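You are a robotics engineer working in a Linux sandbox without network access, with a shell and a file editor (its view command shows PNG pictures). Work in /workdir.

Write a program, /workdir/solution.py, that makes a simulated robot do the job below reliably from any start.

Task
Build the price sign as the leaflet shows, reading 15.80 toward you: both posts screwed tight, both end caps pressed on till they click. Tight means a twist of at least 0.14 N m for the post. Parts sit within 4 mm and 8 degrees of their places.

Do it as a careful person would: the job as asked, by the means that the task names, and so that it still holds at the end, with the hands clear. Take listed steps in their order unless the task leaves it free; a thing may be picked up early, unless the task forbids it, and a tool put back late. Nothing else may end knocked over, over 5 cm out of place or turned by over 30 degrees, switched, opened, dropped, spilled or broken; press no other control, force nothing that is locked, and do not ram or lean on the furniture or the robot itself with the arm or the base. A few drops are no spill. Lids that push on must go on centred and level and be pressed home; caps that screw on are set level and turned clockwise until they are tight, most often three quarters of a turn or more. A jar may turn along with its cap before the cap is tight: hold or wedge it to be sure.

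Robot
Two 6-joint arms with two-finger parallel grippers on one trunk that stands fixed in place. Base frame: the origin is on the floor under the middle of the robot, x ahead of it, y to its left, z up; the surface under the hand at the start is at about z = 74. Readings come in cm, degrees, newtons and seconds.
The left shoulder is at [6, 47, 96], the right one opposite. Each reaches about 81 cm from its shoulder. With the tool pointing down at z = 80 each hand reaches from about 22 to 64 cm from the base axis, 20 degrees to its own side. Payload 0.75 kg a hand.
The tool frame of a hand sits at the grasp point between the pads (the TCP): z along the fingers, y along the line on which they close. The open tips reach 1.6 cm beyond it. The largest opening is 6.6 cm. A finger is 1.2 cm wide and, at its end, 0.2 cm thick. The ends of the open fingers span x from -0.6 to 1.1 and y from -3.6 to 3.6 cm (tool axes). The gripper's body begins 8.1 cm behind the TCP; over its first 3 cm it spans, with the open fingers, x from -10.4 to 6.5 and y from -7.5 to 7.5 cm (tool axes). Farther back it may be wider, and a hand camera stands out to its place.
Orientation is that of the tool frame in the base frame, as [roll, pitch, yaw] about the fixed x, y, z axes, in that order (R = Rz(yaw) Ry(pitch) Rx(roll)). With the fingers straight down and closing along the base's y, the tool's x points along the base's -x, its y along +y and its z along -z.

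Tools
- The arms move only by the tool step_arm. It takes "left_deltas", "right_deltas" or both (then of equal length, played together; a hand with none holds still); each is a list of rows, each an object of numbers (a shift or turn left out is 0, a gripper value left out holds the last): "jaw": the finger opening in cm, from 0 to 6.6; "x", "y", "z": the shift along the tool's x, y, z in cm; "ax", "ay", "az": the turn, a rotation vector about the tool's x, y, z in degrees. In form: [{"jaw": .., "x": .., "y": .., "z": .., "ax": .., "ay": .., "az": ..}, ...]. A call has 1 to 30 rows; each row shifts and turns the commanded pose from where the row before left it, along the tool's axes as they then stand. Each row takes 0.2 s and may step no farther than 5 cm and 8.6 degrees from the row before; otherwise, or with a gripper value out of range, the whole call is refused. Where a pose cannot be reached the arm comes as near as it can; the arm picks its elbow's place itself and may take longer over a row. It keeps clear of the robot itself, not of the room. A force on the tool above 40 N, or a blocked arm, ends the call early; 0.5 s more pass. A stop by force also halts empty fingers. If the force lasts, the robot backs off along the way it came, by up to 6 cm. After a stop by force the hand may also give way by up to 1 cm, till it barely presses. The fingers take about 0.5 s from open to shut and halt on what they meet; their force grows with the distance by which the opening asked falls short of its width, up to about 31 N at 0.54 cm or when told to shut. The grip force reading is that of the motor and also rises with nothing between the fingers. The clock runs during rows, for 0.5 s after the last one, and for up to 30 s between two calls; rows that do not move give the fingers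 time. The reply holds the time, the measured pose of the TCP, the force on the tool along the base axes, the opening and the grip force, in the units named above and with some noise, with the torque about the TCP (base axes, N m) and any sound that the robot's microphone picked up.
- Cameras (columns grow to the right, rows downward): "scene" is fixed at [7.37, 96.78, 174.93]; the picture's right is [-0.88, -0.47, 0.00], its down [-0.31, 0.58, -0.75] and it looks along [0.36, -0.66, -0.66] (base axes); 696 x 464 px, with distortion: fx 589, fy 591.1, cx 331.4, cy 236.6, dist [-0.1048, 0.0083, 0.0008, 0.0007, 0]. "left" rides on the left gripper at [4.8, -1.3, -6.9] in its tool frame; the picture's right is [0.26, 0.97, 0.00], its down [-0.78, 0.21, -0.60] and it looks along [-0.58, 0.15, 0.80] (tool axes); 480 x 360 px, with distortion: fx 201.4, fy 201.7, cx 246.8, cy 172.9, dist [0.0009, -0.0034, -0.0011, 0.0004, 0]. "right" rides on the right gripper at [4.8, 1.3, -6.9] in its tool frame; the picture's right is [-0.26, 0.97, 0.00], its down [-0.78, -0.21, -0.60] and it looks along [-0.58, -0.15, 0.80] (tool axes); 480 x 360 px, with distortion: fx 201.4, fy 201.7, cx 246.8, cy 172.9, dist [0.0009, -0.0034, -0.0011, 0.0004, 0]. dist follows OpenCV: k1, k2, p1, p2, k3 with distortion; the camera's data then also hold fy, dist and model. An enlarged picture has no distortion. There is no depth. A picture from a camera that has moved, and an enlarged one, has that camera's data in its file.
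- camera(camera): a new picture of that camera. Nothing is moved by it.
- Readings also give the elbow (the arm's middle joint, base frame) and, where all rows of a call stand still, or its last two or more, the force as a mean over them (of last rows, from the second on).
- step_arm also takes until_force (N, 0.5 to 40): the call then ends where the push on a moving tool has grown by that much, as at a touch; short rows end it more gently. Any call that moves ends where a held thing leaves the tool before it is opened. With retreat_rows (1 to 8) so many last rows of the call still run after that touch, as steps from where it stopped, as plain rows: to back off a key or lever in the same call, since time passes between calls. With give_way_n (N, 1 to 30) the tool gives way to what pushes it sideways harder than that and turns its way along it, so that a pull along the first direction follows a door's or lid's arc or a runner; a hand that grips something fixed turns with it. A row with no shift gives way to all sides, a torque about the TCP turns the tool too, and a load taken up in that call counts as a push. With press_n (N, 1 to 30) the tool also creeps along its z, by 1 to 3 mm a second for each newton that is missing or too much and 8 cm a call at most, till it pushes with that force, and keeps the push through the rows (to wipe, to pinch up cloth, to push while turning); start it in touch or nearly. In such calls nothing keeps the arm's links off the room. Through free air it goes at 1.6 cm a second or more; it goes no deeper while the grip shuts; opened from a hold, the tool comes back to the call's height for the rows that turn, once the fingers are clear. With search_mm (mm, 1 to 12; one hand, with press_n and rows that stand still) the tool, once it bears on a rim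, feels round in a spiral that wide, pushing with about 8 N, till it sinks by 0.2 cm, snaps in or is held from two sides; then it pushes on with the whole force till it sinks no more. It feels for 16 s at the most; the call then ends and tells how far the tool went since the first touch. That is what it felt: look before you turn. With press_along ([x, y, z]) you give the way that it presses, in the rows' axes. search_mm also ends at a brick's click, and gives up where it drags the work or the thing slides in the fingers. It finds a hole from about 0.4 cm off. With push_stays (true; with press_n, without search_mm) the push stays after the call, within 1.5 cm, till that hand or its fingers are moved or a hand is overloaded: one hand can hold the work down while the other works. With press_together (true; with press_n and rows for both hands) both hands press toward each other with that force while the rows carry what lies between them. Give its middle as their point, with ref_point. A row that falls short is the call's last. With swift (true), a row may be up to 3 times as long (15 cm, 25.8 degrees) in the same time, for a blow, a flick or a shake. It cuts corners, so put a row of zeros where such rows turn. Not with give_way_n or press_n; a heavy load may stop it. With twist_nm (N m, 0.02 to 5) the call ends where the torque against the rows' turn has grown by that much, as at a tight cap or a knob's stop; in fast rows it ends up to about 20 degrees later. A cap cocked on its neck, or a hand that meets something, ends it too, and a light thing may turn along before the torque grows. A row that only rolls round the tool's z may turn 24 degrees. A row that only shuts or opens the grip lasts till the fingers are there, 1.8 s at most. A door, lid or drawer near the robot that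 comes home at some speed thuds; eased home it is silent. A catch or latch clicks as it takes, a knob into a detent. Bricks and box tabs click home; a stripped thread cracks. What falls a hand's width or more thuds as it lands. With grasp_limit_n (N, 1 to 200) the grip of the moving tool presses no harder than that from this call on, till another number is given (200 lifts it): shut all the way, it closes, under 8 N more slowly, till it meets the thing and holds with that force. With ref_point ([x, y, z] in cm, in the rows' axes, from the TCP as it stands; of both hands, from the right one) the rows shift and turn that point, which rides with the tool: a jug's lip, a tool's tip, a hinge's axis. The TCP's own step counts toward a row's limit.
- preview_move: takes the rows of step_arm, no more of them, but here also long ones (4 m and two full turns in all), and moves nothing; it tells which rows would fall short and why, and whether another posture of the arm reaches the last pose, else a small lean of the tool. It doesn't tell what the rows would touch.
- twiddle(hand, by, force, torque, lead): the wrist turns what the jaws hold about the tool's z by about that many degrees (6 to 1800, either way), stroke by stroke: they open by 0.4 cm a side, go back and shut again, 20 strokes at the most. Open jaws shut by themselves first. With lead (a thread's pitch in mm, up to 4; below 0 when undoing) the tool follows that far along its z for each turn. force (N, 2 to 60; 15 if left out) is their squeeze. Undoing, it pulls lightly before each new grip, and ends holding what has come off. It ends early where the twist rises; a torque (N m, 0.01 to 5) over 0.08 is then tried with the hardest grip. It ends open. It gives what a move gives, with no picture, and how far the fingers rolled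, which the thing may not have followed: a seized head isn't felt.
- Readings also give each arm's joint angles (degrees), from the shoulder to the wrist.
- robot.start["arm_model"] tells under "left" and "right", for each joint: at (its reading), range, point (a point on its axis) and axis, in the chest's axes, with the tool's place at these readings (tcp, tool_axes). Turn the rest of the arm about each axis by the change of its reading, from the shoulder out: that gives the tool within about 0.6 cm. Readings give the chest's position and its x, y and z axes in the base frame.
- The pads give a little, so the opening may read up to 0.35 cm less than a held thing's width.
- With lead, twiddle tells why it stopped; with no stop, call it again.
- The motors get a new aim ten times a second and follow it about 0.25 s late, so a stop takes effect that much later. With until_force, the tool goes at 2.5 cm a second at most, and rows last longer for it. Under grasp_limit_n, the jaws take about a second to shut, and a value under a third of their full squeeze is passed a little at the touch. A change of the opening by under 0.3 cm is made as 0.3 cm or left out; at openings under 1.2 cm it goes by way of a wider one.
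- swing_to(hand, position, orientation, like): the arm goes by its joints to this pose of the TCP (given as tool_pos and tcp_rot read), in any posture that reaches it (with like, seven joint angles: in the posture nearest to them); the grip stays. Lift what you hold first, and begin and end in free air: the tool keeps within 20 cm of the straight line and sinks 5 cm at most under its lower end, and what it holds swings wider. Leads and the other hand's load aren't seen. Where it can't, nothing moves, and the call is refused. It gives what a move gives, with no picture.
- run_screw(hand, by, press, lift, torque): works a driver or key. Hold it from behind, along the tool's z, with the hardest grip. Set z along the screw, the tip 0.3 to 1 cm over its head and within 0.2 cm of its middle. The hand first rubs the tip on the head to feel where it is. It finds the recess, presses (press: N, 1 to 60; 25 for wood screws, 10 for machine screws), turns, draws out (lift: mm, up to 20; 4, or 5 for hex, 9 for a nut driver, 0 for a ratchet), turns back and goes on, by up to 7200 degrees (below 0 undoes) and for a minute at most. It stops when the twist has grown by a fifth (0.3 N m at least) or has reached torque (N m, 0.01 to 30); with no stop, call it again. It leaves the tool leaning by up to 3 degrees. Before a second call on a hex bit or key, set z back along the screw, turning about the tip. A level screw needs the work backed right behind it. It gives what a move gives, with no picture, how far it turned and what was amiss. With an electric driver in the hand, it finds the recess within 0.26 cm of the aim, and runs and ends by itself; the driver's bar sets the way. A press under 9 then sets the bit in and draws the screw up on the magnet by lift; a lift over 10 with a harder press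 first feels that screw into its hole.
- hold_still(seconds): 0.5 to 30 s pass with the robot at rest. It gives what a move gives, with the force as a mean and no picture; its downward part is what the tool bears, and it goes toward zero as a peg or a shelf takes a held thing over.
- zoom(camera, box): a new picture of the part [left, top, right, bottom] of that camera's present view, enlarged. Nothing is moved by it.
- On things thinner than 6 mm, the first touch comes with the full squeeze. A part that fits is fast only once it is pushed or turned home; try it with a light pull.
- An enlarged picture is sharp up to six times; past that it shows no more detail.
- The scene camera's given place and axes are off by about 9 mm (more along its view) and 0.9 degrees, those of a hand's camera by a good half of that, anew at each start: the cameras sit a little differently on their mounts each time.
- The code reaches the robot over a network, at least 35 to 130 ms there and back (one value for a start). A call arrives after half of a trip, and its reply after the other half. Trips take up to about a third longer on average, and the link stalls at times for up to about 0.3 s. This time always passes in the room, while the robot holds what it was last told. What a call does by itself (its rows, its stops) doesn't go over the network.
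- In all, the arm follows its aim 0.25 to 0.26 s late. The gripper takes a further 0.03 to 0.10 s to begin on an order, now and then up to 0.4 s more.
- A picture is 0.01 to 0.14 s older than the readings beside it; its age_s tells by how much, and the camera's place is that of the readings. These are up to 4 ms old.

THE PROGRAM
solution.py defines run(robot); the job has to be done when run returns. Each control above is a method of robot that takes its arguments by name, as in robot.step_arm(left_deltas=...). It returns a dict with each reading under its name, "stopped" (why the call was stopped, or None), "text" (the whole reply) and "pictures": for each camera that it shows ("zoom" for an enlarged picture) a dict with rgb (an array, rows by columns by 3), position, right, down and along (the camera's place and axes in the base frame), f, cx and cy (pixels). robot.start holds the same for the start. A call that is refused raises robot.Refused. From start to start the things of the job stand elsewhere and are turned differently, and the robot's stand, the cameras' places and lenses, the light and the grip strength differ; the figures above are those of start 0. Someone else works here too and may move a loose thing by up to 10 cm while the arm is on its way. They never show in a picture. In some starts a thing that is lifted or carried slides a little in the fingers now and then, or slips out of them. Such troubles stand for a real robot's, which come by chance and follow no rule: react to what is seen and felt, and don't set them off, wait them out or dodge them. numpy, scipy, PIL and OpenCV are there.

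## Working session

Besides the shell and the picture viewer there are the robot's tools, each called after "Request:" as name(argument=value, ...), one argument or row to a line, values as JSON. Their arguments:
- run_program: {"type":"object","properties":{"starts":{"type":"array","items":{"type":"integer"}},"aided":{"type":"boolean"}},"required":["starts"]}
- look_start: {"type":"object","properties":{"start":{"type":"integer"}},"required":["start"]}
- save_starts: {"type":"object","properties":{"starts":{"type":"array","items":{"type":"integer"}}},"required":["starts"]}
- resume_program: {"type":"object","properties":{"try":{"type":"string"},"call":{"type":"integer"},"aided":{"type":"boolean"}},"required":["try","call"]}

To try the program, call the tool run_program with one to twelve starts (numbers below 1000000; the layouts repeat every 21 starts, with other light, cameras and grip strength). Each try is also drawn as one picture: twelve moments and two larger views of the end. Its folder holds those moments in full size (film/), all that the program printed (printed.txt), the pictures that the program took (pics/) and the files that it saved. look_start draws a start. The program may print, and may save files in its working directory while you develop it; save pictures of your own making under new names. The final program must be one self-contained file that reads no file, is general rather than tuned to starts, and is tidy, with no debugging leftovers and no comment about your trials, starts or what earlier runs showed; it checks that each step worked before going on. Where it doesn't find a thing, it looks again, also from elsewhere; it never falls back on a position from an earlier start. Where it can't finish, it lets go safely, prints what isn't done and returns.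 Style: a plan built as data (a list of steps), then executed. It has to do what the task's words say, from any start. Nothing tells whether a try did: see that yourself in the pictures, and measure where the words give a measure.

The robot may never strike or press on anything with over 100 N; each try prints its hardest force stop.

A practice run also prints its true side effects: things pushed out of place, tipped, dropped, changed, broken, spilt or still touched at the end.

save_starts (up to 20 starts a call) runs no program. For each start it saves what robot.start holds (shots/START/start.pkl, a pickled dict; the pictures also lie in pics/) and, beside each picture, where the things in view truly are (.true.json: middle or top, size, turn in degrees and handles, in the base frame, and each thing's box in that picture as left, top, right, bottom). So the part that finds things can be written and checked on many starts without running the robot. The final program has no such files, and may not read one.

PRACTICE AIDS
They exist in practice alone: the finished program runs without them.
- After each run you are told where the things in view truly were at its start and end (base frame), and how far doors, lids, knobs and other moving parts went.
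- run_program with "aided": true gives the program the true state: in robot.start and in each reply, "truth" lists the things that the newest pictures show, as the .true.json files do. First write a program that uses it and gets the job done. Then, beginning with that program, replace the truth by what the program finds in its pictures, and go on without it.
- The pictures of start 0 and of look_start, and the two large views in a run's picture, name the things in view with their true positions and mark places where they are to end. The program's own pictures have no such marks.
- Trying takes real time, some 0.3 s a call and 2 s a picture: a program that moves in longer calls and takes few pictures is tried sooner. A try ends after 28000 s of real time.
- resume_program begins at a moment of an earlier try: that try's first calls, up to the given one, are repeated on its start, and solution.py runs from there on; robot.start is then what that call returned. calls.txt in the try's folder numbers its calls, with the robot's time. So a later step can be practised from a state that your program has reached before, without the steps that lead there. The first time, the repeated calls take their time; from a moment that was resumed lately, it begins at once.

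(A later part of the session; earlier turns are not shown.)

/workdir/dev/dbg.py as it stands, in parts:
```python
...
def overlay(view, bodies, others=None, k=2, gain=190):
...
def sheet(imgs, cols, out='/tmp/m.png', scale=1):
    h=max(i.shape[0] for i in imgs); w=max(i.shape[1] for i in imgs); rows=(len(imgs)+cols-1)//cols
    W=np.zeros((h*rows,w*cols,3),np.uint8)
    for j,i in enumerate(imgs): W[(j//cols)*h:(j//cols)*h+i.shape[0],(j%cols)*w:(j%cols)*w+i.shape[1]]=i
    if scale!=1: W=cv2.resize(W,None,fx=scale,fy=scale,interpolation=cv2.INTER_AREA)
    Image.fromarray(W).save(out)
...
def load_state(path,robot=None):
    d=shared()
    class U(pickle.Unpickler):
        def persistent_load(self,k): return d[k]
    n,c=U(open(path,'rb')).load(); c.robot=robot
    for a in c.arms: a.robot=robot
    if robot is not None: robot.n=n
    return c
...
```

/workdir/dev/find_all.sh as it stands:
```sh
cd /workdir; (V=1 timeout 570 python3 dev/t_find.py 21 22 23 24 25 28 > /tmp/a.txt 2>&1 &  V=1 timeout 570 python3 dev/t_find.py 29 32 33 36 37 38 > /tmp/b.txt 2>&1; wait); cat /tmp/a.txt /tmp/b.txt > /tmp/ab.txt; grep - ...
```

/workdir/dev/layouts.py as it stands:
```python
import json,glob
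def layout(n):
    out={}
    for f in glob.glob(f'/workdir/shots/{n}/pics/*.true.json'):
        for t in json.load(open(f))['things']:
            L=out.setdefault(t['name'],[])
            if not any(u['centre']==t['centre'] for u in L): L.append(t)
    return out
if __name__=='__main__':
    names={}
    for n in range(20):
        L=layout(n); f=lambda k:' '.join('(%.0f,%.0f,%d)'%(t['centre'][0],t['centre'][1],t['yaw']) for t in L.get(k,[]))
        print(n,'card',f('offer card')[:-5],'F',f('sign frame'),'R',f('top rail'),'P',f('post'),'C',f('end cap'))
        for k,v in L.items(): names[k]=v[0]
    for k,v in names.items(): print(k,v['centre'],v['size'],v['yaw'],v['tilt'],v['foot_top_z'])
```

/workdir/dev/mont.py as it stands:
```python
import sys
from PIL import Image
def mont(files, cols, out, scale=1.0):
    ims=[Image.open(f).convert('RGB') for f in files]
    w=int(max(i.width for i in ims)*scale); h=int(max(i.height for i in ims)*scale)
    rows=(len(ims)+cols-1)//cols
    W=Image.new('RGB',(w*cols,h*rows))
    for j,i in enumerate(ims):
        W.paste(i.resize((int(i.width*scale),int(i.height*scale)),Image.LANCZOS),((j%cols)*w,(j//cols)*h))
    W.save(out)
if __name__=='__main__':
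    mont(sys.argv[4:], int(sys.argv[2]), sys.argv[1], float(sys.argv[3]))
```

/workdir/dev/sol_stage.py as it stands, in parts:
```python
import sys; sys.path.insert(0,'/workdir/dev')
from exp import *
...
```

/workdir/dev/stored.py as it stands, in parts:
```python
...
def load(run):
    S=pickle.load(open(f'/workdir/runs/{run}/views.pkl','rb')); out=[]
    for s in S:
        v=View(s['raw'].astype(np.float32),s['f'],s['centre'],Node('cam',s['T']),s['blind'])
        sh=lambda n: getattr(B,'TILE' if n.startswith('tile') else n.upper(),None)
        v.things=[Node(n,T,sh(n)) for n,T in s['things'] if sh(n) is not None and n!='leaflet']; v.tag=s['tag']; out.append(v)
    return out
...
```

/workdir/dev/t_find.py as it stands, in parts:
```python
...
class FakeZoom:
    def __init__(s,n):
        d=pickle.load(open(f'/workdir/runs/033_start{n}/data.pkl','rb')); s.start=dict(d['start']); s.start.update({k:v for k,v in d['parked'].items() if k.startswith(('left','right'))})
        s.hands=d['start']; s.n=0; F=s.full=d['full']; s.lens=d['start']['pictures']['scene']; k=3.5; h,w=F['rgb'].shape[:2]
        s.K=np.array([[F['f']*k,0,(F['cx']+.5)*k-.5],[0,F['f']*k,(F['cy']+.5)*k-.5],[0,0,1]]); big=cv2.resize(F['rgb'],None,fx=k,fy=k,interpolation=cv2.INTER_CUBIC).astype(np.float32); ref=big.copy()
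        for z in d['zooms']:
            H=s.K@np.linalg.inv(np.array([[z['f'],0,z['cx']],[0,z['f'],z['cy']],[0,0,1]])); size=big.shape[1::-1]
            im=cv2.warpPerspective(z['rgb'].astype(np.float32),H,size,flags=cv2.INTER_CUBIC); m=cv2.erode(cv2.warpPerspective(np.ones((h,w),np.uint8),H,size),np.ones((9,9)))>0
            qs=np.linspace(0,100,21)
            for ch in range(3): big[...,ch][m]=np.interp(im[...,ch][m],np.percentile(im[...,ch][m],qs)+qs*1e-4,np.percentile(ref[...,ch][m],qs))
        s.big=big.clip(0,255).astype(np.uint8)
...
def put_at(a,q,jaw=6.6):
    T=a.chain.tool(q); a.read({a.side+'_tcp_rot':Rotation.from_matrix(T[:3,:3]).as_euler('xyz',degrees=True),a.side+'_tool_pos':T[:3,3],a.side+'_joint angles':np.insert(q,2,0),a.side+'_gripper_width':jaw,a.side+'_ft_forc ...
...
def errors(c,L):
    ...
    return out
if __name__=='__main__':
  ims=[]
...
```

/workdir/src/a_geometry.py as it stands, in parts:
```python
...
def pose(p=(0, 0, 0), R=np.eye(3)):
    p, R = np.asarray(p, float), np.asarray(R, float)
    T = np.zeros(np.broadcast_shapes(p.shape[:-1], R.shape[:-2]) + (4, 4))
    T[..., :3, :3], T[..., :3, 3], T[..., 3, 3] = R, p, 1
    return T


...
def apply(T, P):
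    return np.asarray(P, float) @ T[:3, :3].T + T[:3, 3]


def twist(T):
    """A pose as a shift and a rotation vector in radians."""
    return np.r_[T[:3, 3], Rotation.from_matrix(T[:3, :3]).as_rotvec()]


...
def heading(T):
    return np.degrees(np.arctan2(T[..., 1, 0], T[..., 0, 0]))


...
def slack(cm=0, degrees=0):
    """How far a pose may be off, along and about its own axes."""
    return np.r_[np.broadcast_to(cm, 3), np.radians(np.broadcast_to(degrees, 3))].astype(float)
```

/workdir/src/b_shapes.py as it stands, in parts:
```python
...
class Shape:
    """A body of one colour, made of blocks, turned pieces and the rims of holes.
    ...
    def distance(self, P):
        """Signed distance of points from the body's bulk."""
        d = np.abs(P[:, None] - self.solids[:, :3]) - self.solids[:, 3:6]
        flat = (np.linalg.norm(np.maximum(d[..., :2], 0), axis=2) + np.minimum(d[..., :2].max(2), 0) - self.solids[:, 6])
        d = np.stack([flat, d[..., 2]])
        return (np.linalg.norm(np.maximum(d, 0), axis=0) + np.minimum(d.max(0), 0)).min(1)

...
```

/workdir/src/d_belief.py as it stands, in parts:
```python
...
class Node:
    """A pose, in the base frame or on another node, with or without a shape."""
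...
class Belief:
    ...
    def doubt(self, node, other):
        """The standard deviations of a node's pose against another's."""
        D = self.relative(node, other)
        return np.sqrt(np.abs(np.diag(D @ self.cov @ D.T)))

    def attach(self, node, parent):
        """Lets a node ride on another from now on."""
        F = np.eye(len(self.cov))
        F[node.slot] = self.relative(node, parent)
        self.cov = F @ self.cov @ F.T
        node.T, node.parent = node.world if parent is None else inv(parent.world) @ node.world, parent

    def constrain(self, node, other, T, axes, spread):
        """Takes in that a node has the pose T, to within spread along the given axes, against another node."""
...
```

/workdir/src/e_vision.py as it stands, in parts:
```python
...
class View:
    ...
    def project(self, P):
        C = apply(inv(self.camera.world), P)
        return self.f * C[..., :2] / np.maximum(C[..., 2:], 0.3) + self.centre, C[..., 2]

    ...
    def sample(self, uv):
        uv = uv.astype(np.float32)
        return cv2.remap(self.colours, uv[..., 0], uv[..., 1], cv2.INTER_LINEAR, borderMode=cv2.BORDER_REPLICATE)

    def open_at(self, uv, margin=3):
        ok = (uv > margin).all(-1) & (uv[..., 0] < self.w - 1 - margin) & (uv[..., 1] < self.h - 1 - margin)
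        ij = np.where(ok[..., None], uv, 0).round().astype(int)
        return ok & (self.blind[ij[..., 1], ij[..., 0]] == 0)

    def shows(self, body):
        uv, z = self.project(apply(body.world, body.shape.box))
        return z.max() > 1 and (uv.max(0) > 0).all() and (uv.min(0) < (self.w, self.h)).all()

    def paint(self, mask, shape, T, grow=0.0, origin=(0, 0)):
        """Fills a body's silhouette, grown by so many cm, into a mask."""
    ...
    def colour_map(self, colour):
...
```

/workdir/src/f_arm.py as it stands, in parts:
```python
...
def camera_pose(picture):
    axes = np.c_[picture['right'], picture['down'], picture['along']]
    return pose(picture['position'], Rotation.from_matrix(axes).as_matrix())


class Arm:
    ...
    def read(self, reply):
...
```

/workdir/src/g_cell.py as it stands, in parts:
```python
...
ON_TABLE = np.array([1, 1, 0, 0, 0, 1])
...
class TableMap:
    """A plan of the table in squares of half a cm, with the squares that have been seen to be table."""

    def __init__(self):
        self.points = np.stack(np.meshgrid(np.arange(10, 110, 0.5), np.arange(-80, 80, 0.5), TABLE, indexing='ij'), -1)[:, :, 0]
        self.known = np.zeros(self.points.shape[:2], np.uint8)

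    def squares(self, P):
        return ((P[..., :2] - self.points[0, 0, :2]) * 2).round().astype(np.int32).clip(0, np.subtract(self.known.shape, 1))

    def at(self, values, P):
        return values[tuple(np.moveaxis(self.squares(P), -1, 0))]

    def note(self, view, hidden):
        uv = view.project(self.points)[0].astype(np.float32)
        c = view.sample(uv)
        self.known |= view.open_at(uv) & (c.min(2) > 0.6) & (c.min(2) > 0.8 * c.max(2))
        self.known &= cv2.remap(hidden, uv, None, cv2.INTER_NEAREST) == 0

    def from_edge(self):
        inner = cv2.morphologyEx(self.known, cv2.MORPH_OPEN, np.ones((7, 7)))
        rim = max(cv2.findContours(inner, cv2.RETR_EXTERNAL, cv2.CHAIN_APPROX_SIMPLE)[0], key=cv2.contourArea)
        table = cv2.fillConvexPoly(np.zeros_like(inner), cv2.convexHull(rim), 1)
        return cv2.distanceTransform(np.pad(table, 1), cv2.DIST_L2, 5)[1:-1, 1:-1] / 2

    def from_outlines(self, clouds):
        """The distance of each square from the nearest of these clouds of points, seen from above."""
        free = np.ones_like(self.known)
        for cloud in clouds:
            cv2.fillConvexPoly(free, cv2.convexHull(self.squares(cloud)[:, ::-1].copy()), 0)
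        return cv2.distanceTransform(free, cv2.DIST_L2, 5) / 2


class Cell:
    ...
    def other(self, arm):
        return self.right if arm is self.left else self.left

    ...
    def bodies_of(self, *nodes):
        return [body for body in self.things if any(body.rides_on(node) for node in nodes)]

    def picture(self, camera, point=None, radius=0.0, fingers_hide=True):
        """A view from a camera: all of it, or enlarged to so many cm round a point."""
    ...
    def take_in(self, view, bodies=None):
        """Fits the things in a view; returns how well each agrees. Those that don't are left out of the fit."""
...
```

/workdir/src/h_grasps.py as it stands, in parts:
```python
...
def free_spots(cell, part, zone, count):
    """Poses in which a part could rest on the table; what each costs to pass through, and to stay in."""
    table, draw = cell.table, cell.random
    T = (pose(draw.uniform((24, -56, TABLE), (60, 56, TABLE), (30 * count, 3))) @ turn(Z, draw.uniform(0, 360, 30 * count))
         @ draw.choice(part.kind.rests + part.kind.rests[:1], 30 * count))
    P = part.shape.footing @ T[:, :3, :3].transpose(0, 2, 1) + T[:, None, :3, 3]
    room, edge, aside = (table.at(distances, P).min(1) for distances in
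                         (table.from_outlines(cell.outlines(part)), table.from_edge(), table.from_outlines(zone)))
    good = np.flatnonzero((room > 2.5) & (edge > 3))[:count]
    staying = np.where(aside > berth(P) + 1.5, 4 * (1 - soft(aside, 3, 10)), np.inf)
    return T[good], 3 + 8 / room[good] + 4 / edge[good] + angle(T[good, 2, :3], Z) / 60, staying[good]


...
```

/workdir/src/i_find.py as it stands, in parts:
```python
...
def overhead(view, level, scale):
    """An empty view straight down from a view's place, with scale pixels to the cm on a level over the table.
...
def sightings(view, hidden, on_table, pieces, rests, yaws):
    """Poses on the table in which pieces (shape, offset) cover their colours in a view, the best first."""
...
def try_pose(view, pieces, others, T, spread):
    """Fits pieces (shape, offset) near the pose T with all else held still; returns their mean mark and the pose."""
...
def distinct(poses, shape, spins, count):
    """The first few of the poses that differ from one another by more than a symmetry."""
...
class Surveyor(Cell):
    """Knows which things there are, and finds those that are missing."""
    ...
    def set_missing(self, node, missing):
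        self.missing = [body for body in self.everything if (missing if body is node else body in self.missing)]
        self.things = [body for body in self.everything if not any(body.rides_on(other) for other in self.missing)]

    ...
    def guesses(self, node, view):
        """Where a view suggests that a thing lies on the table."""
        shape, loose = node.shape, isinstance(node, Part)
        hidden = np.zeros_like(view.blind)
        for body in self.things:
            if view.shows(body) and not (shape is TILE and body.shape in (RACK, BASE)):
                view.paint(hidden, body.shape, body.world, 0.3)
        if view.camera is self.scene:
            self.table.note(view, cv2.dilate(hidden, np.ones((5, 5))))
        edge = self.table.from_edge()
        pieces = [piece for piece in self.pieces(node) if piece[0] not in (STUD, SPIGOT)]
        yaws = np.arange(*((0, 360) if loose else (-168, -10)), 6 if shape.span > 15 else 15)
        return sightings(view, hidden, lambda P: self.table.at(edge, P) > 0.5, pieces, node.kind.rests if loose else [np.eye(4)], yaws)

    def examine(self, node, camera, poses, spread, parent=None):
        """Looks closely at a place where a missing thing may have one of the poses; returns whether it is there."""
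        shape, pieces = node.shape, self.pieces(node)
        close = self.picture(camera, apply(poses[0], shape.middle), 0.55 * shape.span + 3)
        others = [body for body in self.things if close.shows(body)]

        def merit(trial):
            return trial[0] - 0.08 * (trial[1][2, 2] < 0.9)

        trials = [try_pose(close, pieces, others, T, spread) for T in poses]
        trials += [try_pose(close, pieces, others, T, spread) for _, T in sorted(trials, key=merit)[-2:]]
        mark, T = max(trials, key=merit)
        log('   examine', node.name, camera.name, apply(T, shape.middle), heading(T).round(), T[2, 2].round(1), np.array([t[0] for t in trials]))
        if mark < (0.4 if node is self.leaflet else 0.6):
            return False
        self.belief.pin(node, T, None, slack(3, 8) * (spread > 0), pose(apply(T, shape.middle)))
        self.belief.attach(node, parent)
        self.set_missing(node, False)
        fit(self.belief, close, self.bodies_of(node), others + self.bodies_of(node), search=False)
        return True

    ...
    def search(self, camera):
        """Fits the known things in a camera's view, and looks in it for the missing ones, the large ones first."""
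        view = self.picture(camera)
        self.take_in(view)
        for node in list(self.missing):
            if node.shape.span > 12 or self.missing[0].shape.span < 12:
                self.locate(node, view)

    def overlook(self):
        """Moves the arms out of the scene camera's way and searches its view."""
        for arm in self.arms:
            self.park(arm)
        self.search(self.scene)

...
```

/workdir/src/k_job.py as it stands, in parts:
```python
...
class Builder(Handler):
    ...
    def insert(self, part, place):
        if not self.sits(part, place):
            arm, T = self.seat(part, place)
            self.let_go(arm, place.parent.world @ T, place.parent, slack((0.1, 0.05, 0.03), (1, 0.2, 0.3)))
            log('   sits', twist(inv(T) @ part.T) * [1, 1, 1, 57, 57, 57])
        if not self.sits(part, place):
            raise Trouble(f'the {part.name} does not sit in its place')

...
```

```bash
cd /workdir; cat > dev/t_find2.py <<'EOF'
"""scene search offline from a run's pictures: python3 t_find2.py 034_start15 ..."""
from t_find import *
import json,glob
def loadpic(f):
    d=json.load(open(f[:-4]+'.json')); d['rgb']=np.array(Image.open(f).convert('RGB')); return d
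class RunZoom(FakeZoom):
    def __init__(s,run,most=40):
        base=pickle.load(open('/workdir/shots/0/start.pkl','rb')); P=f'/workdir/runs/{run}/pics/'
        s.start=dict(base); s.start['pictures']={k:loadpic(P+f'000_{k}.png') for k in('scene','left','right')}
        s.lens=s.start['pictures']['scene']; s.n=0; zs=[]
        for f in sorted(glob.glob(P+'*_zoom.png')):
            if json.load(open(f[:-4]+'.json'))['position']!=s.lens['position']: break
            zs.append(loadpic(f))
        s.compose(zs[0],sorted(zs[1:],key=lambda z:z['f']))
if __name__=='__main__':
  ims=[]
  for run in sys.argv[1:]:
    lines=[]; builtins.log=lambda *a: lines.append(' '.join(map(str,a)))
    r=RunZoom(run); c=Surveyor(r); [put_at(a,PARK) for a in c.arms]; c.search(c.scene); n=int(run.split('start')[1])
    print(run,errors(c,layout(n%21)),'leaflet' if c.leaflet in c.missing else '')
    if os.environ.get('V'): print('\n'.join(lines))
    ims.append(overlay(c.picture(c.scene),c.things,k=1))
  sheet(ims[:6],2)
EOF
python3 - <<'EOF'
s=open('/workdir/dev/t_find.py').read()
s=s.replace("""s.hands=d['start']; s.n=0; F=s.full=d['full']; s.lens=d['start']['pictures']['scene']; k=3.5;""","""s.n=0; s.lens=d['start']['pictures']['scene']; s.compose(d['full'],d['zooms'])
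    def compose(s,F,zooms):
        s.full=F; k=3.5;""").replace("for z in d['zooms']:","for z in zooms:")
open('/workdir/dev/t_find.py','w').write(s)
EOF
cat > /tmp/t.py <<'EOF'
import sys; sys.path.insert(0,'/workdir/dev')
from t_find2 import *
builtins.log=print
r=RunZoom('034_start15'); c=Surveyor(r); [put_at(a,PARK) for a in c.arms]
v=c.picture(c.scene); G=c.guesses(c.rack,v)
for T in G[:8]: print(T[:3,3],heading(T))
above,uv,ground=overhead(v,TABLE+3.3,2)
ims=[np.clip(v.sample(uv)*200,0,255).astype(np.uint8)]+[np.dstack([cv2.remap(v.colour_map(k),uv,None,1)*255]*3).astype(np.uint8) for k in('yellow','grey')]
ims=[cv2.resize(i[40:130,190:300],None,fx=3,fy=3,interpolation=0) for i in ims]
c.rack.T=G[0]; c.set_missing(c.rack,False); z=c.picture(c.scene,c.rack.middle,17)
sheet(ims+[overlay(z,c.things,k=1)[60:400,150:560]],2)
EOF
rm -f /tmp/m.png; python3 /tmp/t.py
```

```text
[49. 42. 74.] -89.9999999998854
[49.  42.5 74. ] -89.9999999998854
[49. 42. 74.] -95.99999999988007
[49.5 42.5 74. ] -95.99999999988007
```

View /tmp/m.png

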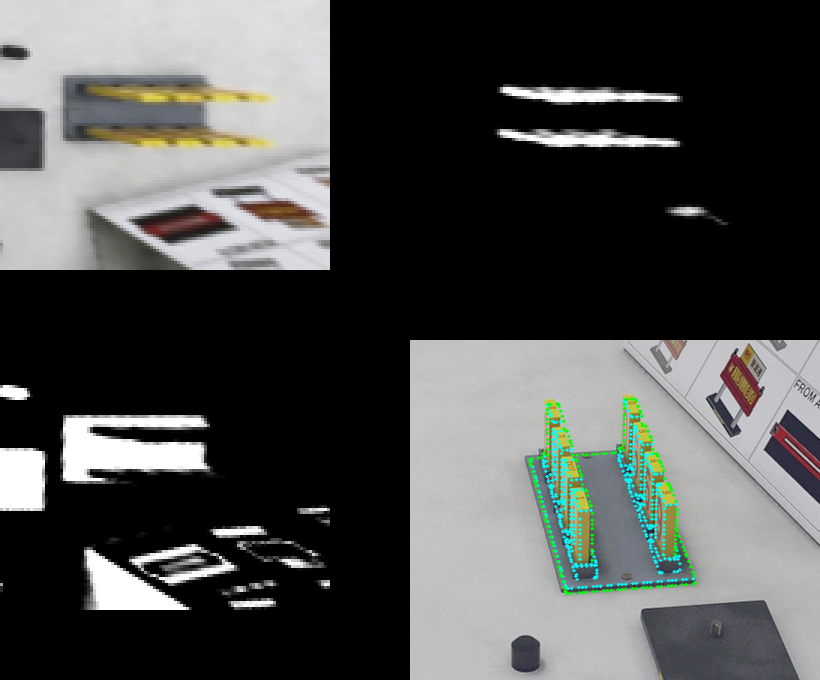

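```bash
cd /workdir; cat > dev/ed.py <<'EOF'
def sub(path, old, new, count=1):
    path='/workdir/src/'+path if '/' not in path else path
    s=open(path).read(); assert old in s, (path, old[:70]); open(path,'w').write(s.replace(old,new,count))
def cut(path, start, end, new):
    path='/workdir/src/'+path if '/' not in path else path
    s=open(path).read(); i=s.index(start); j=s.index(end,i) if end else len(s); open(path,'w').write(s[:i]+new+s[j:])
EOF
python3 - <<'EOF'
import sys; sys.path.insert(0,'/workdir/dev')
from ed import *
cut('i_find.py','    def examine(self','    def overlook(self','''    def overlaps(self, shape, T):
        """Whether a shape at T would reach well into a known thing."""
        return any(min(shape.distance(apply(inv(T) @ body.world, body.shape.skin)).min(),
                       body.shape.distance(apply(inv(body.world) @ T, shape.skin)).min()) < -0.65 for body in self.things)

    def examine(self, node, camera, poses, spread, parent=None):
        """Looks closely at a place where a missing thing may have one of the poses; returns whether it is there."""
        shape, pieces, place = node.shape, self.pieces(node), Node('place', pose(apply(poses[0], node.shape.middle)))
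        close = self.picture(camera, place.at, 0.55 * shape.span + 3)
        others = [body for body in self.things if close.shows(body)]
        free = np.hypot(spread, self.belief.doubt(place, camera) * (1 - ON_TABLE))

        def merit(trial):
            return trial[0] - 0.12 * (trial[2][2, 2] < 0.9)

        trials = [(*try_pose(close, pieces, others, T, free), T) for T in poses]
        trials += [(*try_pose(close, pieces, others, T, free), guess) for _, T, guess in sorted(trials, key=merit)[-2:]]
        mark, T, guess = max(trials, key=merit)
        log('   examine', node.name, camera.name, apply(T, shape.middle), heading(T).round(), T[2, 2].round(1), np.array([t[0] for t in trials]))
        if mark < (0.4 if node is self.leaflet else 0.6) or parent is None and self.overlaps(shape, T):
            return False
        self.belief.pin(node, T, None, slack(3, 8), place.T)
        self.set_missing(node, False)
        fit(self.belief, close, self.bodies_of(node), others + self.bodies_of(node), search=False)
        self.belief.constrain(node, parent, guess, pose(node.middle), (5 * spread if parent else np.where(spread > 0, np.inf, 0)) + 1e-3)
        self.belief.attach(node, parent)
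        return True

    def locate(self, node, view, hints=()):
        """Looks for a missing thing in its seats, at the hinted poses and wherever a view seems to show it."""
        shape, loose = node.shape, isinstance(node, Part)
        for parent, T in node.seats.items() if loose else ():
            if parent in self.things and self.examine(node, view.camera, [parent.world @ T], slack(0.15, 2), parent):
                return
        spread = slack(2.5, 7) if node is self.leaflet else slack(0.3 + shape.span / 50, 5)
        guesses = np.array(distinct([*hints, *self.guesses(node, view)], shape, node.kind.spins if loose else [np.eye(4)], 40))
        for _ in range(5):
            if not len(guesses):
                return
            near = np.linalg.norm((guesses - guesses[0]) @ np.r_[shape.middle, 1], axis=1) < shape.span / 2
            if self.examine(node, view.camera, guesses[near][:8], spread * ON_TABLE):
                return
            guesses = guesses[~near]

    def search(self, camera):
        """Fits the known things in a camera's view, and looks in it for the missing ones, the large ones first."""
        view = self.picture(camera)
        self.take_in(view)
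        for node in list(self.missing):
            earlier = [other.shape for other in self.missing[:self.missing.index(node)]]
            if node.shape not in earlier and (node.shape.span > 12 or all(shape.span < 12 for shape in earlier)):
                self.locate(node, view)

''')
sub('i_find.py',"self.table.at(edge, P) > 0.5","self.table.at(edge, P) > (0.5 if shape.span > 12 else 2)")
sub('g_cell.py','''        self.known |= view.open_at(uv) & (c.min(2) > 0.6) & (c.min(2) > 0.8 * c.max(2))
        self.known &= cv2.remap(hidden, uv, None, cv2.INTER_NEAREST) == 0
''','''        bare = view.open_at(uv) & (cv2.remap(hidden, uv, None, cv2.INTER_NEAREST) == 0)
        self.known = np.uint8(bare & (c.min(2) > 0.6) & (c.min(2) > 0.8 * c.max(2)))
''')
EOF
V=1 python3 dev/t_find2.py 034_start15 | cut -c1-170; sh dev/find_all.sh
```

```text
034_start15 ['-post'] 
   examine rack scene [48.24 38.99 76.73] -90.0 1.0 [0.78 0.85]
   examine base scene [53.83  8.97 74.7 ] -90.0 1.0 [0.86 0.85 0.54 0.89 0.87 0.9  0.85 0.86 0.89 0.9 ]
   examine leaflet scene [64.24 46.84 87.28] -78.0 1.0 [0.5  0.18 0.28 0.42 0.27 0.38 0.31 0.1  0.64 0.47]
   examine frame scene [ 36.86 -25.03  79.54] -103.0 1.0 [0.97 0.96 0.47 0.5  0.33 0.38 0.33 0.42 0.98 0.95]
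   examine rail scene [ 45.54 -21.72  75.37] 88.0 1.0 [0.99 0.5  0.52 0.49 0.47 0.45 0.72 0.88 0.88 0.99]
   examine card stand scene [78.24 41.14 75.12] -103.0 1.0 [0.03 0.02 0.01 0.18 0.03 0.02 0.03 0.01 0.02 0.19]
   examine card stand scene [ 57.92 -20.95  74.74] -90.0 1.0 [0.88 0.31 0.88 0.9 ]
   examine left post scene [71.09 33.58 75.18] -176.0 -0.0 [0.56 0.34 0.32 0.29 0.23 0.45 0.51 0.63 0.56 0.55]
   examine left post scene [77.96 42.97 78.89] 16.0 1.0 [0.21 0.17 0.38 0.2  0.25 0.35 0.18 0.13 0.3  0.32]
   examine left post scene [78.59 36.56 78.74] 30.0 1.0 [0.08 0.13 0.13 0.18 0.18]
   examine left post scene [33.67  4.54 75.34] 3.0 -0.0 [0.53 0.62 0.9  0.66 0.94]
   examine right post scene [74.31 38.84 75.3 ] -20.0 0.0 [0.49 0.39 0.38 0.35 0.45 0.4  0.52 0.49 0.49 0.51]
   examine right post scene [78.17 43.7  79.04] 0.0 1.0 [0.34 0.18 0.23 0.19 0.23 0.25 0.11 0.24 0.42 0.37]
   examine right post scene [76.75 37.4  78.85] 30.0 1.0 [0.07 0.32 0.11 0.13 0.31]
   examine left cap scene [38.98 18.01 75.06] 0.0 1.0 [1.   1.   1.   1.   0.6  0.53 0.62 0.45 1.   1.  ]
   examine right cap scene [79.44 43.76 75.18] 12.0 0.0 [0.4  0.25 0.06 0.16 0.12 0.09 0.1  0.18 0.34 0.37]
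   examine right cap scene [73.34 41.87 75.15] 75.0 1.0 [0.04 0.07 0.01 0.09 0.01 0.03 0.04 0.01 0.06 0.05]
   examine right cap scene [35.19  9.95 75.09] 30.0 1.0 [1. 1. 1. 1. 1. 1.]
21 15s ['post WRONG 0.6cm -90deg up90'] 
22 9s ['-rail', '-post', '-post', '-cap', '-cap'] 
23 9s [] 
24 10s [] 
25 10s ['-post', '-cap', '-cap'] 
28 11s [] 
29 14s ['frame WRONG 0.1cm -180deg up0'] 
32 10s ['frame WRONG 0.2cm -179deg up0'] 
33 9s ['frame WRONG 0.2cm -180deg up0', '-card stand', '-post', '-post', '-cap', '-cap'] 
36 11s [] 
37 12s [] 
38 9s ['post WRONG 1.5cm -91deg up90'] 
```

Request:
save_starts(
  starts=[100,101,102,103,105,106,107,108,109,110,111,112,113,114,115,116,117,118,119,120],
)

```text
shots/100: start.pkl, pics/000_scene.true.json, pics/000_right.true.json, pics/000_left.true.json
shots/101: start.pkl, pics/000_scene.true.json, pics/000_right.true.json, pics/000_left.true.json
shots/102: start.pkl, pics/000_scene.true.json, pics/000_right.true.json, pics/000_left.true.json
shots/103: start.pkl, pics/000_scene.true.json, pics/000_right.true.json, pics/000_left.true.json
shots/105: start.pkl, pics/000_scene.true.json, pics/000_right.true.json, pics/000_left.true.json
shots/106: start.pkl, pics/000_scene.true.json, pics/000_right.true.json, pics/000_left.true.json
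shots/107: start.pkl, pics/000_scene.true.json, pics/000_right.true.json, pics/000_left.true.json
shots/108: start.pkl, pics/000_scene.true.json, pics/000_right.true.json, pics/000_left.true.json
shots/109: start.pkl, pics/000_scene.true.json, pics/000_right.true.json, pics/000_left.true.json
shots/110: start.pkl, pics/000_scene.true.json, pics/000_right.true.json, pics/000_left.true.json
shots/111: start.pkl, pics/000_scene.true.json, pics/000_right.true.json, pics/000_left.true.json
shots/112: start.pkl, pics/000_scene.true.json, pics/000_right.true.json, pics/000_left.true.json
shots/113: start.pkl, pics/000_scene.true.json, pics/000_right.true.json, pics/000_left.true.json
shots/114: start.pkl, pics/000_scene.true.json, pics/000_right.true.json, pics/000_left.true.json
shots/115: start.pkl, pics/000_scene.true.json, pics/000_right.true.json, pics/000_left.true.json
shots/116: start.pkl, pics/000_scene.true.json, pics/000_right.true.json, pics/000_left.true.json
shots/117: start.pkl, pics/000_scene.true.json, pics/000_right.true.json, pics/000_left.true.json
shots/118: start.pkl, pics/000_scene.true.json, pics/000_right.true.json, pics/000_left.true.json
shots/119: start.pkl, pics/000_scene.true.json, pics/000_right.true.json, pics/000_left.true.json
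shots/120: start.pkl, pics/000_scene.true.json, pics/000_right.true.json, pics/000_left.true.json
```

```bash
cd /workdir; python3 - <<'EOF'
import sys; sys.path.insert(0,'/workdir/dev')
from ed import *
sub('i_find.py',"view.paint(hidden, body.shape, body.world, 0.3)","view.paint(hidden, EASEL if body is self.leaflet else body.shape, body.world, 0.3)")
open('src/b_shapes.py','a').write("EASEL = Shape('grey', [((-21, 21, 0, 19, 0), (-21, 21, 15.1, 15.5, 26.3))], step=5)\n")
EOF
tail -3 src/b_shapes.py; rm -f /tmp/m.png; V=1 python3 dev/t_find.py 22 25 33 29 | cut -c1-150
```

```text
LEAFLET = Shape('printed', [((-21, 21, 0, 0.4, 0), (-21, 21, 15.1, 15.5, 26.3))], step=0.5,
                bulk=[slab(42, 19 - y, 0, (y + 1.5) * 1.74, y=(19 + y) / 2) for y in np.arange(0, 15, 1.5)])
EASEL = Shape('grey', [((-21, 21, 0, 19, 0), (-21, 21, 15.1, 15.5, 26.3))], step=5)
22 5s ['-rail', '-post', '-post', '-cap', '-cap'] 
   examine rack scene [58.53 39.28 73.69] -91.0 1.0 [0.91 0.94]
   examine base scene [64.32  8.95 74.75] -91.0 1.0 [0.78 0.79 0.81 0.78 0.61 0.84 0.77 0.75 0.79 0.78]
   examine leaflet scene [77.69 47.27 87.41] -90.0 1.0 [0.99 1.   0.99 1.   0.95 0.99 0.19 0.28 1.   0.98]
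   examine frame scene [ 47.15 -20.69  79.49] -69.0 1.0 [0.9  0.9  0.91 0.92 0.68 0.67 0.44 0.52 0.91 0.93]
   examine rail scene [ 47.37 -21.11  75.4 ] 112.0 1.0 [0.98 0.42 0.31 0.41 0.31 0.26 0.51 1.   0.97 1.  ]
   examine rail scene [ 54.07 -36.5   75.41] 114.0 0.0 [0.56 0.47]
   examine card stand scene [ 67.53 -21.14  74.89] -91.0 1.0 [0.78 0.78 0.78 0.04 0.25 0.01 0.78 0.78]
25 7s ['-post', '-cap', '-cap'] 
   examine rack scene [50.51 38.41 74.59] -89.0 1.0 [0.88 0.89]
   examine base scene [56.45  9.01 74.64] -89.0 1.0 [0.83 0.84 0.83 0.8  0.6  0.67 0.66 0.83 0.8  0.84]
   examine leaflet scene [69.18 48.27 87.37] -102.0 1.0 [1.   0.99 0.98 0.97 0.66 0.99 0.96 0.99 0.99 0.98]
   examine frame scene [43.57 -9.48 79.5 ] -7.0 1.0 [0.98 0.96 0.79 0.41 1.   0.83 0.8  0.44 0.99 0.99]
   examine rail scene [ 48.47 -34.39  75.35] 85.0 1.0 [0.98 0.47 0.35 0.45 0.27 0.32 0.27 0.68 0.69 1.  ]
   examine card stand scene [ 60.6  -20.97  74.91] -89.0 1.0 [0.78 0.09 0.29 0.09 0.13 0.1  0.09 0.33 0.76 0.79]
   examine left post scene [ 41.25 -22.54  75.27] 42.0 0.0 [0.78 0.92 0.8  0.97 0.78 0.97 0.73 0.29 0.97 0.97]
33 6s ['frame WRONG 0.3cm -180deg up0', '-card stand', '-post', '-post', '-cap', '-cap'] 
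   examine rack scene [59.81 39.26 74.85] -89.0 1.0 [0.82 0.81 0.8  0.82]
   examine base scene [65.55  8.67 74.77] -90.0 1.0 [0.98 0.99 0.65 0.98 0.98 0.98 0.97 0.98 0.97 0.98]
   examine leaflet scene [82.3  52.58 87.45] -108.0 1.0 [0.98 0.98 0.98 1.   0.99 0.12 0.08 0.98 1.   1.  ]
   examine frame scene [ 52.99 -23.68  79.54] 90.0 1.0 [0.92 0.9  0.46 0.44 0.89 0.94]
   examine rail scene [ 61.58 -21.88  75.37] 105.0 1.0 [0.51 0.95 0.39 0.3  0.36 0.17 0.35 0.52 0.52 0.95]
   examine card stand scene [57.5  12.14 74.99] -112.0 1.0 [0.12 0.04 0.14 0.09 0.07 0.05 0.15 0.17]
   examine card stand scene [ 51.41 -19.13  74.96] -111.0 1.0 [0.04 0.05 0.01 0.11 0.05 0.1 ]
   examine card stand scene [ 56.01 -15.01  75.02] -58.0 1.0 [0.06 0.07 0.08 0.09 0.09 0.06 0.08 0.07]
29 7s ['frame WRONG 0.1cm -180deg up0'] 
   examine rack scene [60.   41.59 74.86] -90.0 1.0 [0.89 0.9  0.89 0.87]
   examine base scene [65.6   9.98 74.62] -90.0 1.0 [0.83 0.85 0.85 0.85 0.84 0.63 0.7  0.85 0.85 0.84]
   examine leaflet scene [81.11 50.98 87.39] -108.0 1.0 [0.98 1.   0.97 0.99 0.98 0.98 0.99 0.98 0.99 0.99]
   examine frame scene [ 55.06 -23.07  79.48] 96.0 1.0 [0.75 0.73 0.33 0.38 0.7  0.79]
   examine rail scene [ 63.08 -24.81  75.37] 88.0 1.0 [0.85 0.44 0.4  0.47 0.38 0.37 0.36 0.46 0.92]
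   examine card stand scene [ 69.51 -19.82  74.96] -90.0 1.0 [0.79 0.8 ]
   examine left post scene [ 44.72 -11.06  75.27] 15.0 -0.0 [0.83 0.83 0.55 0.76 0.83 0.78 0.45 0.59 0.95 0.78]
   examine right post scene [47.4  39.07 75.26] 14.0 0.0 [0.92 0.65 0.79 0.68 0.67 0.93 0.8  0.91 0.92]
   examine left cap scene [56.93  4.53 75.09] 45.0 1.0 [1.   1.   0.85 0.86 0.49 0.5  0.73 0.49 1.   1.  ]
   examine right cap scene [50.46 14.43 75.08] 60.0 1.0 [0.77 1.   0.55 1.   0.84 0.5  0.43 0.74 1.   1.  ]
```

View /tmp/m.png

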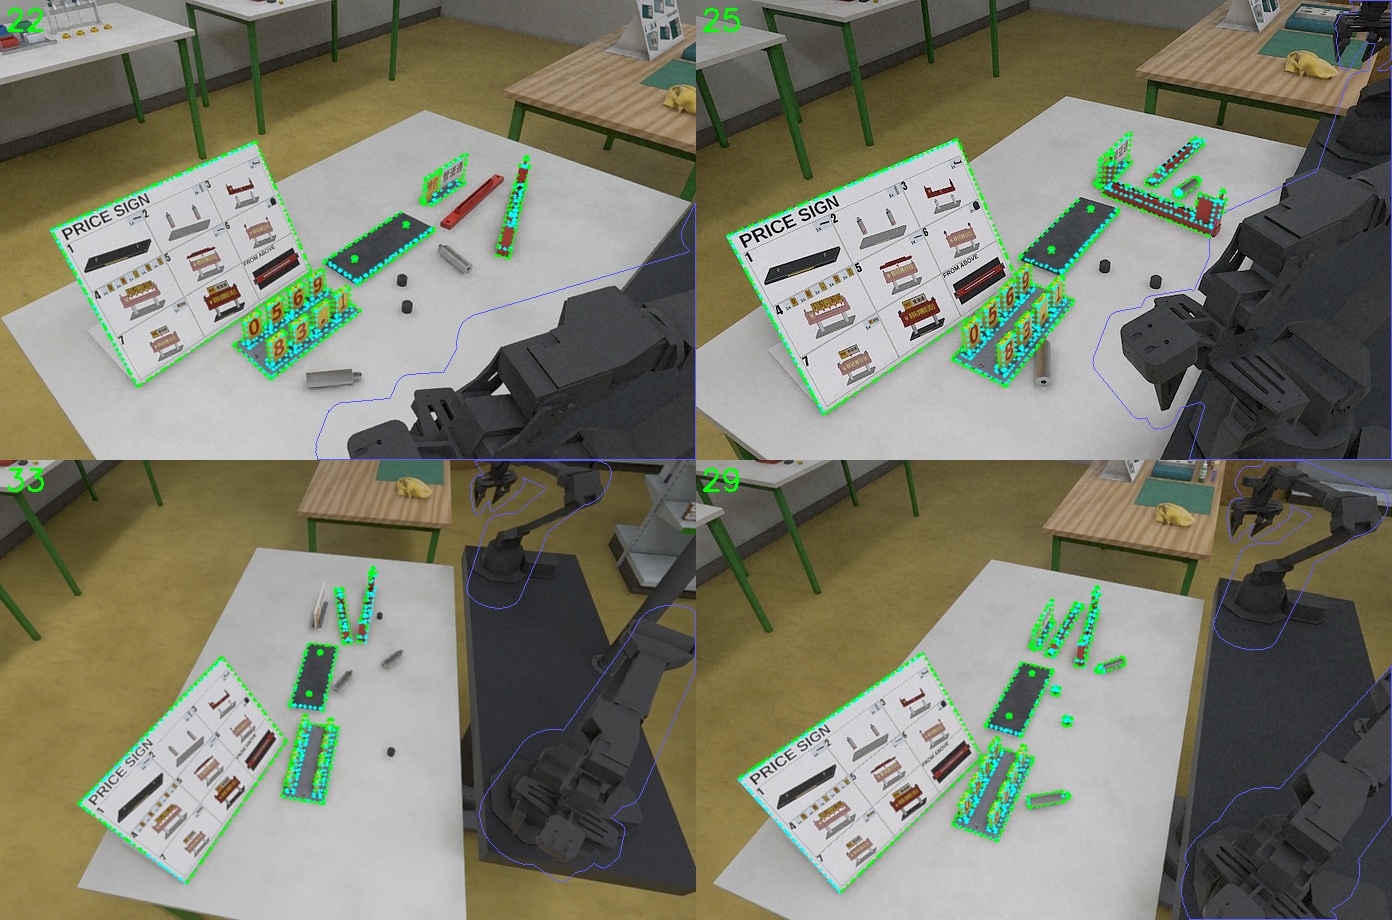

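```bash
cd /workdir; python3 - <<'EOF'
import sys; sys.path.insert(0,'/workdir/dev')
from ed import *
cut('g_cell.py','        self.known = np.zeros(self.points','    def from_outlines','''        self.from_edge = np.zeros(self.points.shape[:2], np.float32)

    def squares(self, P):
        return ((P[..., :2] - self.points[0, 0, :2]) * 2).round().astype(np.int32).clip(0, np.subtract(self.from_edge.shape, 1))

    def at(self, values, P):
        return values[tuple(np.moveaxis(self.squares(P), -1, 0))]

    def note(self, view, hidden):
        """Takes the table's outline from a view in which things hide part of it."""
        uv = view.project(self.points)[0].astype(np.float32)
        c, covered = view.sample(uv), cv2.remap(hidden, uv, None, cv2.INTER_NEAREST) > 0
        bare = np.uint8(view.open_at(uv) & ~covered & (c.min(2) > 0.6) & (c.min(2) > 0.8 * c.max(2)))
        bare = cv2.morphologyEx(bare, cv2.MORPH_OPEN, np.ones((7, 7)))
        labels = cv2.connectedComponents(bare | cv2.dilate(np.uint8(covered), np.ones((7, 7))))[1] * bare
        table = np.uint8(labels == np.bincount(labels[labels > 0]).argmax())
        cv2.fillConvexPoly(table, cv2.convexHull(cv2.findNonZero(table)), 1)
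        self.from_edge = cv2.distanceTransform(np.pad(table, 1), cv2.DIST_L2, 5)[1:-1, 1:-1] / 2

''')
sub('g_cell.py','free = np.ones_like(self.known)','free = np.ones(self.from_edge.shape, np.uint8)')
sub('g_cell.py','with the squares that have been seen to be table.',"with each square's distance from the table's edge.")
sub('h_grasps.py','table.from_edge()','table.from_edge'); sub('j_skills.py','table.from_edge()','table.from_edge')
sub('i_find.py',"        edge = self.table.from_edge()\n","")
sub('i_find.py',"""        return sightings(view, hidden, lambda P: self.table.at(edge, P) > (0.5 if shape.span > 12 else 2), pieces,""",
"""        margin = 0.5 if shape.span > 12 else 2
        return sightings(view, hidden, lambda P: self.table.at(self.table.from_edge, P) > margin, pieces,
                        """)
sub('i_find.py',"""            return trial[0] - 0.12 * (trial[2][2, 2] < 0.9)
""","""            return trial[0] - 0.12 * (trial[2][2, 2] < 0.9) - (parent is None and self.overlaps(shape, trial[1]))
""")
sub('i_find.py',"        if mark < (0.4 if node is self.leaflet else 0.6) or parent","        if mark < (0.5 if node is self.leaflet else 0.6) or parent")
EOF
sh dev/find_all.sh;  python3 dev/t_find2.py 034_start15; grep -A2 "examine right cap left" runs/034_start16/log.txt | head -3; grep -B1 "examine right cap left" runs/034_start16/log.txt | head -1
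```

```text
21 14s ['post WRONG 0.6cm -90deg up90'] 
22 11s [] 
23 11s [] 
24 11s [] 
25 15s ['-post'] 
28 11s [] 
29 13s ['frame WRONG 0.1cm -180deg up0', 'post WRONG 1.6cm 180deg up90'] 
32 11s ['frame WRONG 0.2cm -179deg up0'] 
33 12s ['frame WRONG 0.3cm -180deg up0'] 
36 14s [] 
37 14s [] 
38 12s ['post WRONG 1.5cm -91deg up90'] 
034_start15 ['frame WRONG 0.0cm -179deg up0'] 
   examine right cap left [70.69 12.39 75.1 ] -58.0 -1.0 [0.73 0.83 0.8  0.62 0.4  0.32 0.31 0.39 0.72 0.84]
== saved s4 at call 104
   cmp base(61,-5 h-90 up1.0) d1.2 y-90; frame(36,-26 h159 up1.0) d1.0 y159; rail(59,-43 h86 up1.0) d1.1 y87; card(65,-36 h-90 up1.0) d1.2 y-90; left post(60,11 h176 up0.0) d1.1 y176; right post(43,-1 h-120 up0.0) d1.0 y-120; left cap(71,12 h-58 up-1.0) d0.8 y81; right cap(48,-15 h23 up1.0) d0.9 y-7  
  v019 [103] left f197 0.5s rack:0.38 frame:0.12 card stand:0.66 flash:0.00 tile "3":0.25 tile "5":0.53 tile "9":0.39 tile ".":0.34 left cap:0.31 right cap:0.41 stud:0.47 (18)
```

```bash
cd /workdir; rm -f /tmp/m.png; grep -E "^  v0" runs/034_start16/log.txt | cut -c1-210; python3 dev/mont.py /tmp/m.png 3 0.95 runs/034_start16/v/00{2,4,7}.jpg runs/034_start16/v/019.jpg runs/034_start16/pics/12[0-3]_zoom.png
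```

```text
  v001 [7] scene f472 0.0s  (0)
  v002 [25] left f197 0.6s rack:0.55 leaflet:0.57 tile "6":0.60 tile ".":0.71 left post:0.71 right post:0.65 right cap:0.17 stud:0.70 stud:0.07 spigot:0.68 (17)
  v003 [28] left f197 0.4s base:0.60 frame:0.33 rail:0.74 card stand:0.43 card:0.44 flash:0.10 tile ".":0.35 left cap:0.33 stud:0.51 stud:0.06 (13)
  v004 [33] left f197 0.0s  (1)
  v005 [36] left f197 0.2s rack:0.03 base:0.00 leaflet:0.70 tile "0":0.06 tile "1":0.01 tile "3":0.38 tile "5":0.22 tile "6":0.00 tile "8":0.58 tile ".":0.00 right post:0.00 stud:0.00 (12)
  v006 [39] left f197 0.4s rack:0.55 base:0.16 tile "3":0.23 tile "5":0.00 tile "6":0.17 left post:0.75 right cap:0.11 spigot:0.51 (13)
  v007 [44] left f197 0.2s frame:0.73 rail:0.00 card:0.16 flash:0.47 (5)
  v008 [55] right f197 0.5s base:0.75 card:0.15 flash:0.63 right cap:0.38 (11)
  v009 [58] right f197 0.4s frame:0.67 rail:0.67 flash:0.00 left cap:0.67 right cap:0.36 spigot:0.44 (10)
  v010 [63] right f197 0.4s frame:0.72 rail:0.69 flash:0.00 right post:0.66 stud:0.57 stud:0.60 (12)
  v011 [68] right f197 0.1s  (3)
  v012 [73] right f197 0.1s  (4)
  v013 [76] right f197 0.1s card:0.54 (5)
  v014 [79] right f197 0.1s card:0.56 (5)
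  v015 [83] right f197 0.4s base:0.63 card:0.17 flash:0.64 right post:0.49 left cap:0.67 right cap:0.36 (11)
  v016 [87] right f197 0.2s tile "5":0.50 right cap:0.48 stud:0.60 (9)
  v017 [91] right f197 0.2s  (4)
  v018 [95] right f197 0.4s tile "6":0.37 stud:0.70 (14)
  v019 [103] left f197 0.5s rack:0.38 frame:0.12 card stand:0.66 flash:0.00 tile "3":0.25 tile "5":0.53 tile "9":0.39 tile ".":0.34 left cap:0.31 right cap:0.41 stud:0.47 (18)
  v020 [108] scene f1794 0.5s left cap:0.34 (14)Traceback (most recent call last):
  File "/workdir/dev/mont.py", line 12, in <module>
    mont(sys.argv[4:], int(sys.argv[2]), sys.argv[1], float(sys.argv[3]))
    ~~~~^^^^^^^^^^^^^^^^^^^^^^^^^^^^^^^^^^^^^^^^^^^^^^^^^^^^^^^^^^^^^^^^^
  File "/workdir/dev/mont.py", line 4, in mont
    ims=[Image.open(f).convert('RGB') for f in files]
         ~~~~~~~~~~^^^
    fp = builtins.open(filename, "rb")
FileNotFoundError: [Errno 2] No such file or directory: 'runs/034_start16/pics/12[0-3]_zoom.png'
```

View /tmp/m.png

```text
The path /tmp/m.png does not exist. Please provide a valid path.
```

```bash
cd /workdir; python3 dev/mont.py /tmp/m.png 3 0.95 runs/034_start16/v/00{2,3,4,5,6,7}.jpg; python3 - <<'EOF'
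import sys; sys.path.insert(0,'/workdir/dev')
from drive import *
for s in('s2','s3'):
    c=load_state(f'/workdir/runs/034_start16/{s}.pkl')
    for a in c.arms: print(s,a.side,a.linkage.errors,a.camera.T[:3,3],twist(a.mount.T))
EOF
```

```text
s2 left [-1.32 -1.62  0.36  0.76 -0.61  2.1   0.    0.04  0.    0.    0.13  0.  ] [ 5.2  -2.01 -7.16] [ 6.13 46.85 95.59  0.01 -0.    0.  ]
s2 right [0. 0. 0. 0. 0. 0. 0. 0. 0. 0. 0. 0.] [ 4.74  1.32 -6.95] [  6. -47.  96.   0.   0.   0.]
s3 left [-0.25 -1.61  0.33  0.75 -0.53  2.1   0.    0.04  0.    0.    0.12  0.  ] [ 5.2  -2.02 -7.15] [ 5.86 46.94 95.64  0.01 -0.    0.  ]
s3 right [-1.76  0.57 -0.08  2.23  0.1   1.58  0.   -0.04 -0.11  0.    0.16  0.  ] [ 4.44  1.85 -6.38] [  6.33 -47.08  96.41   0.     0.    -0.  ]
```

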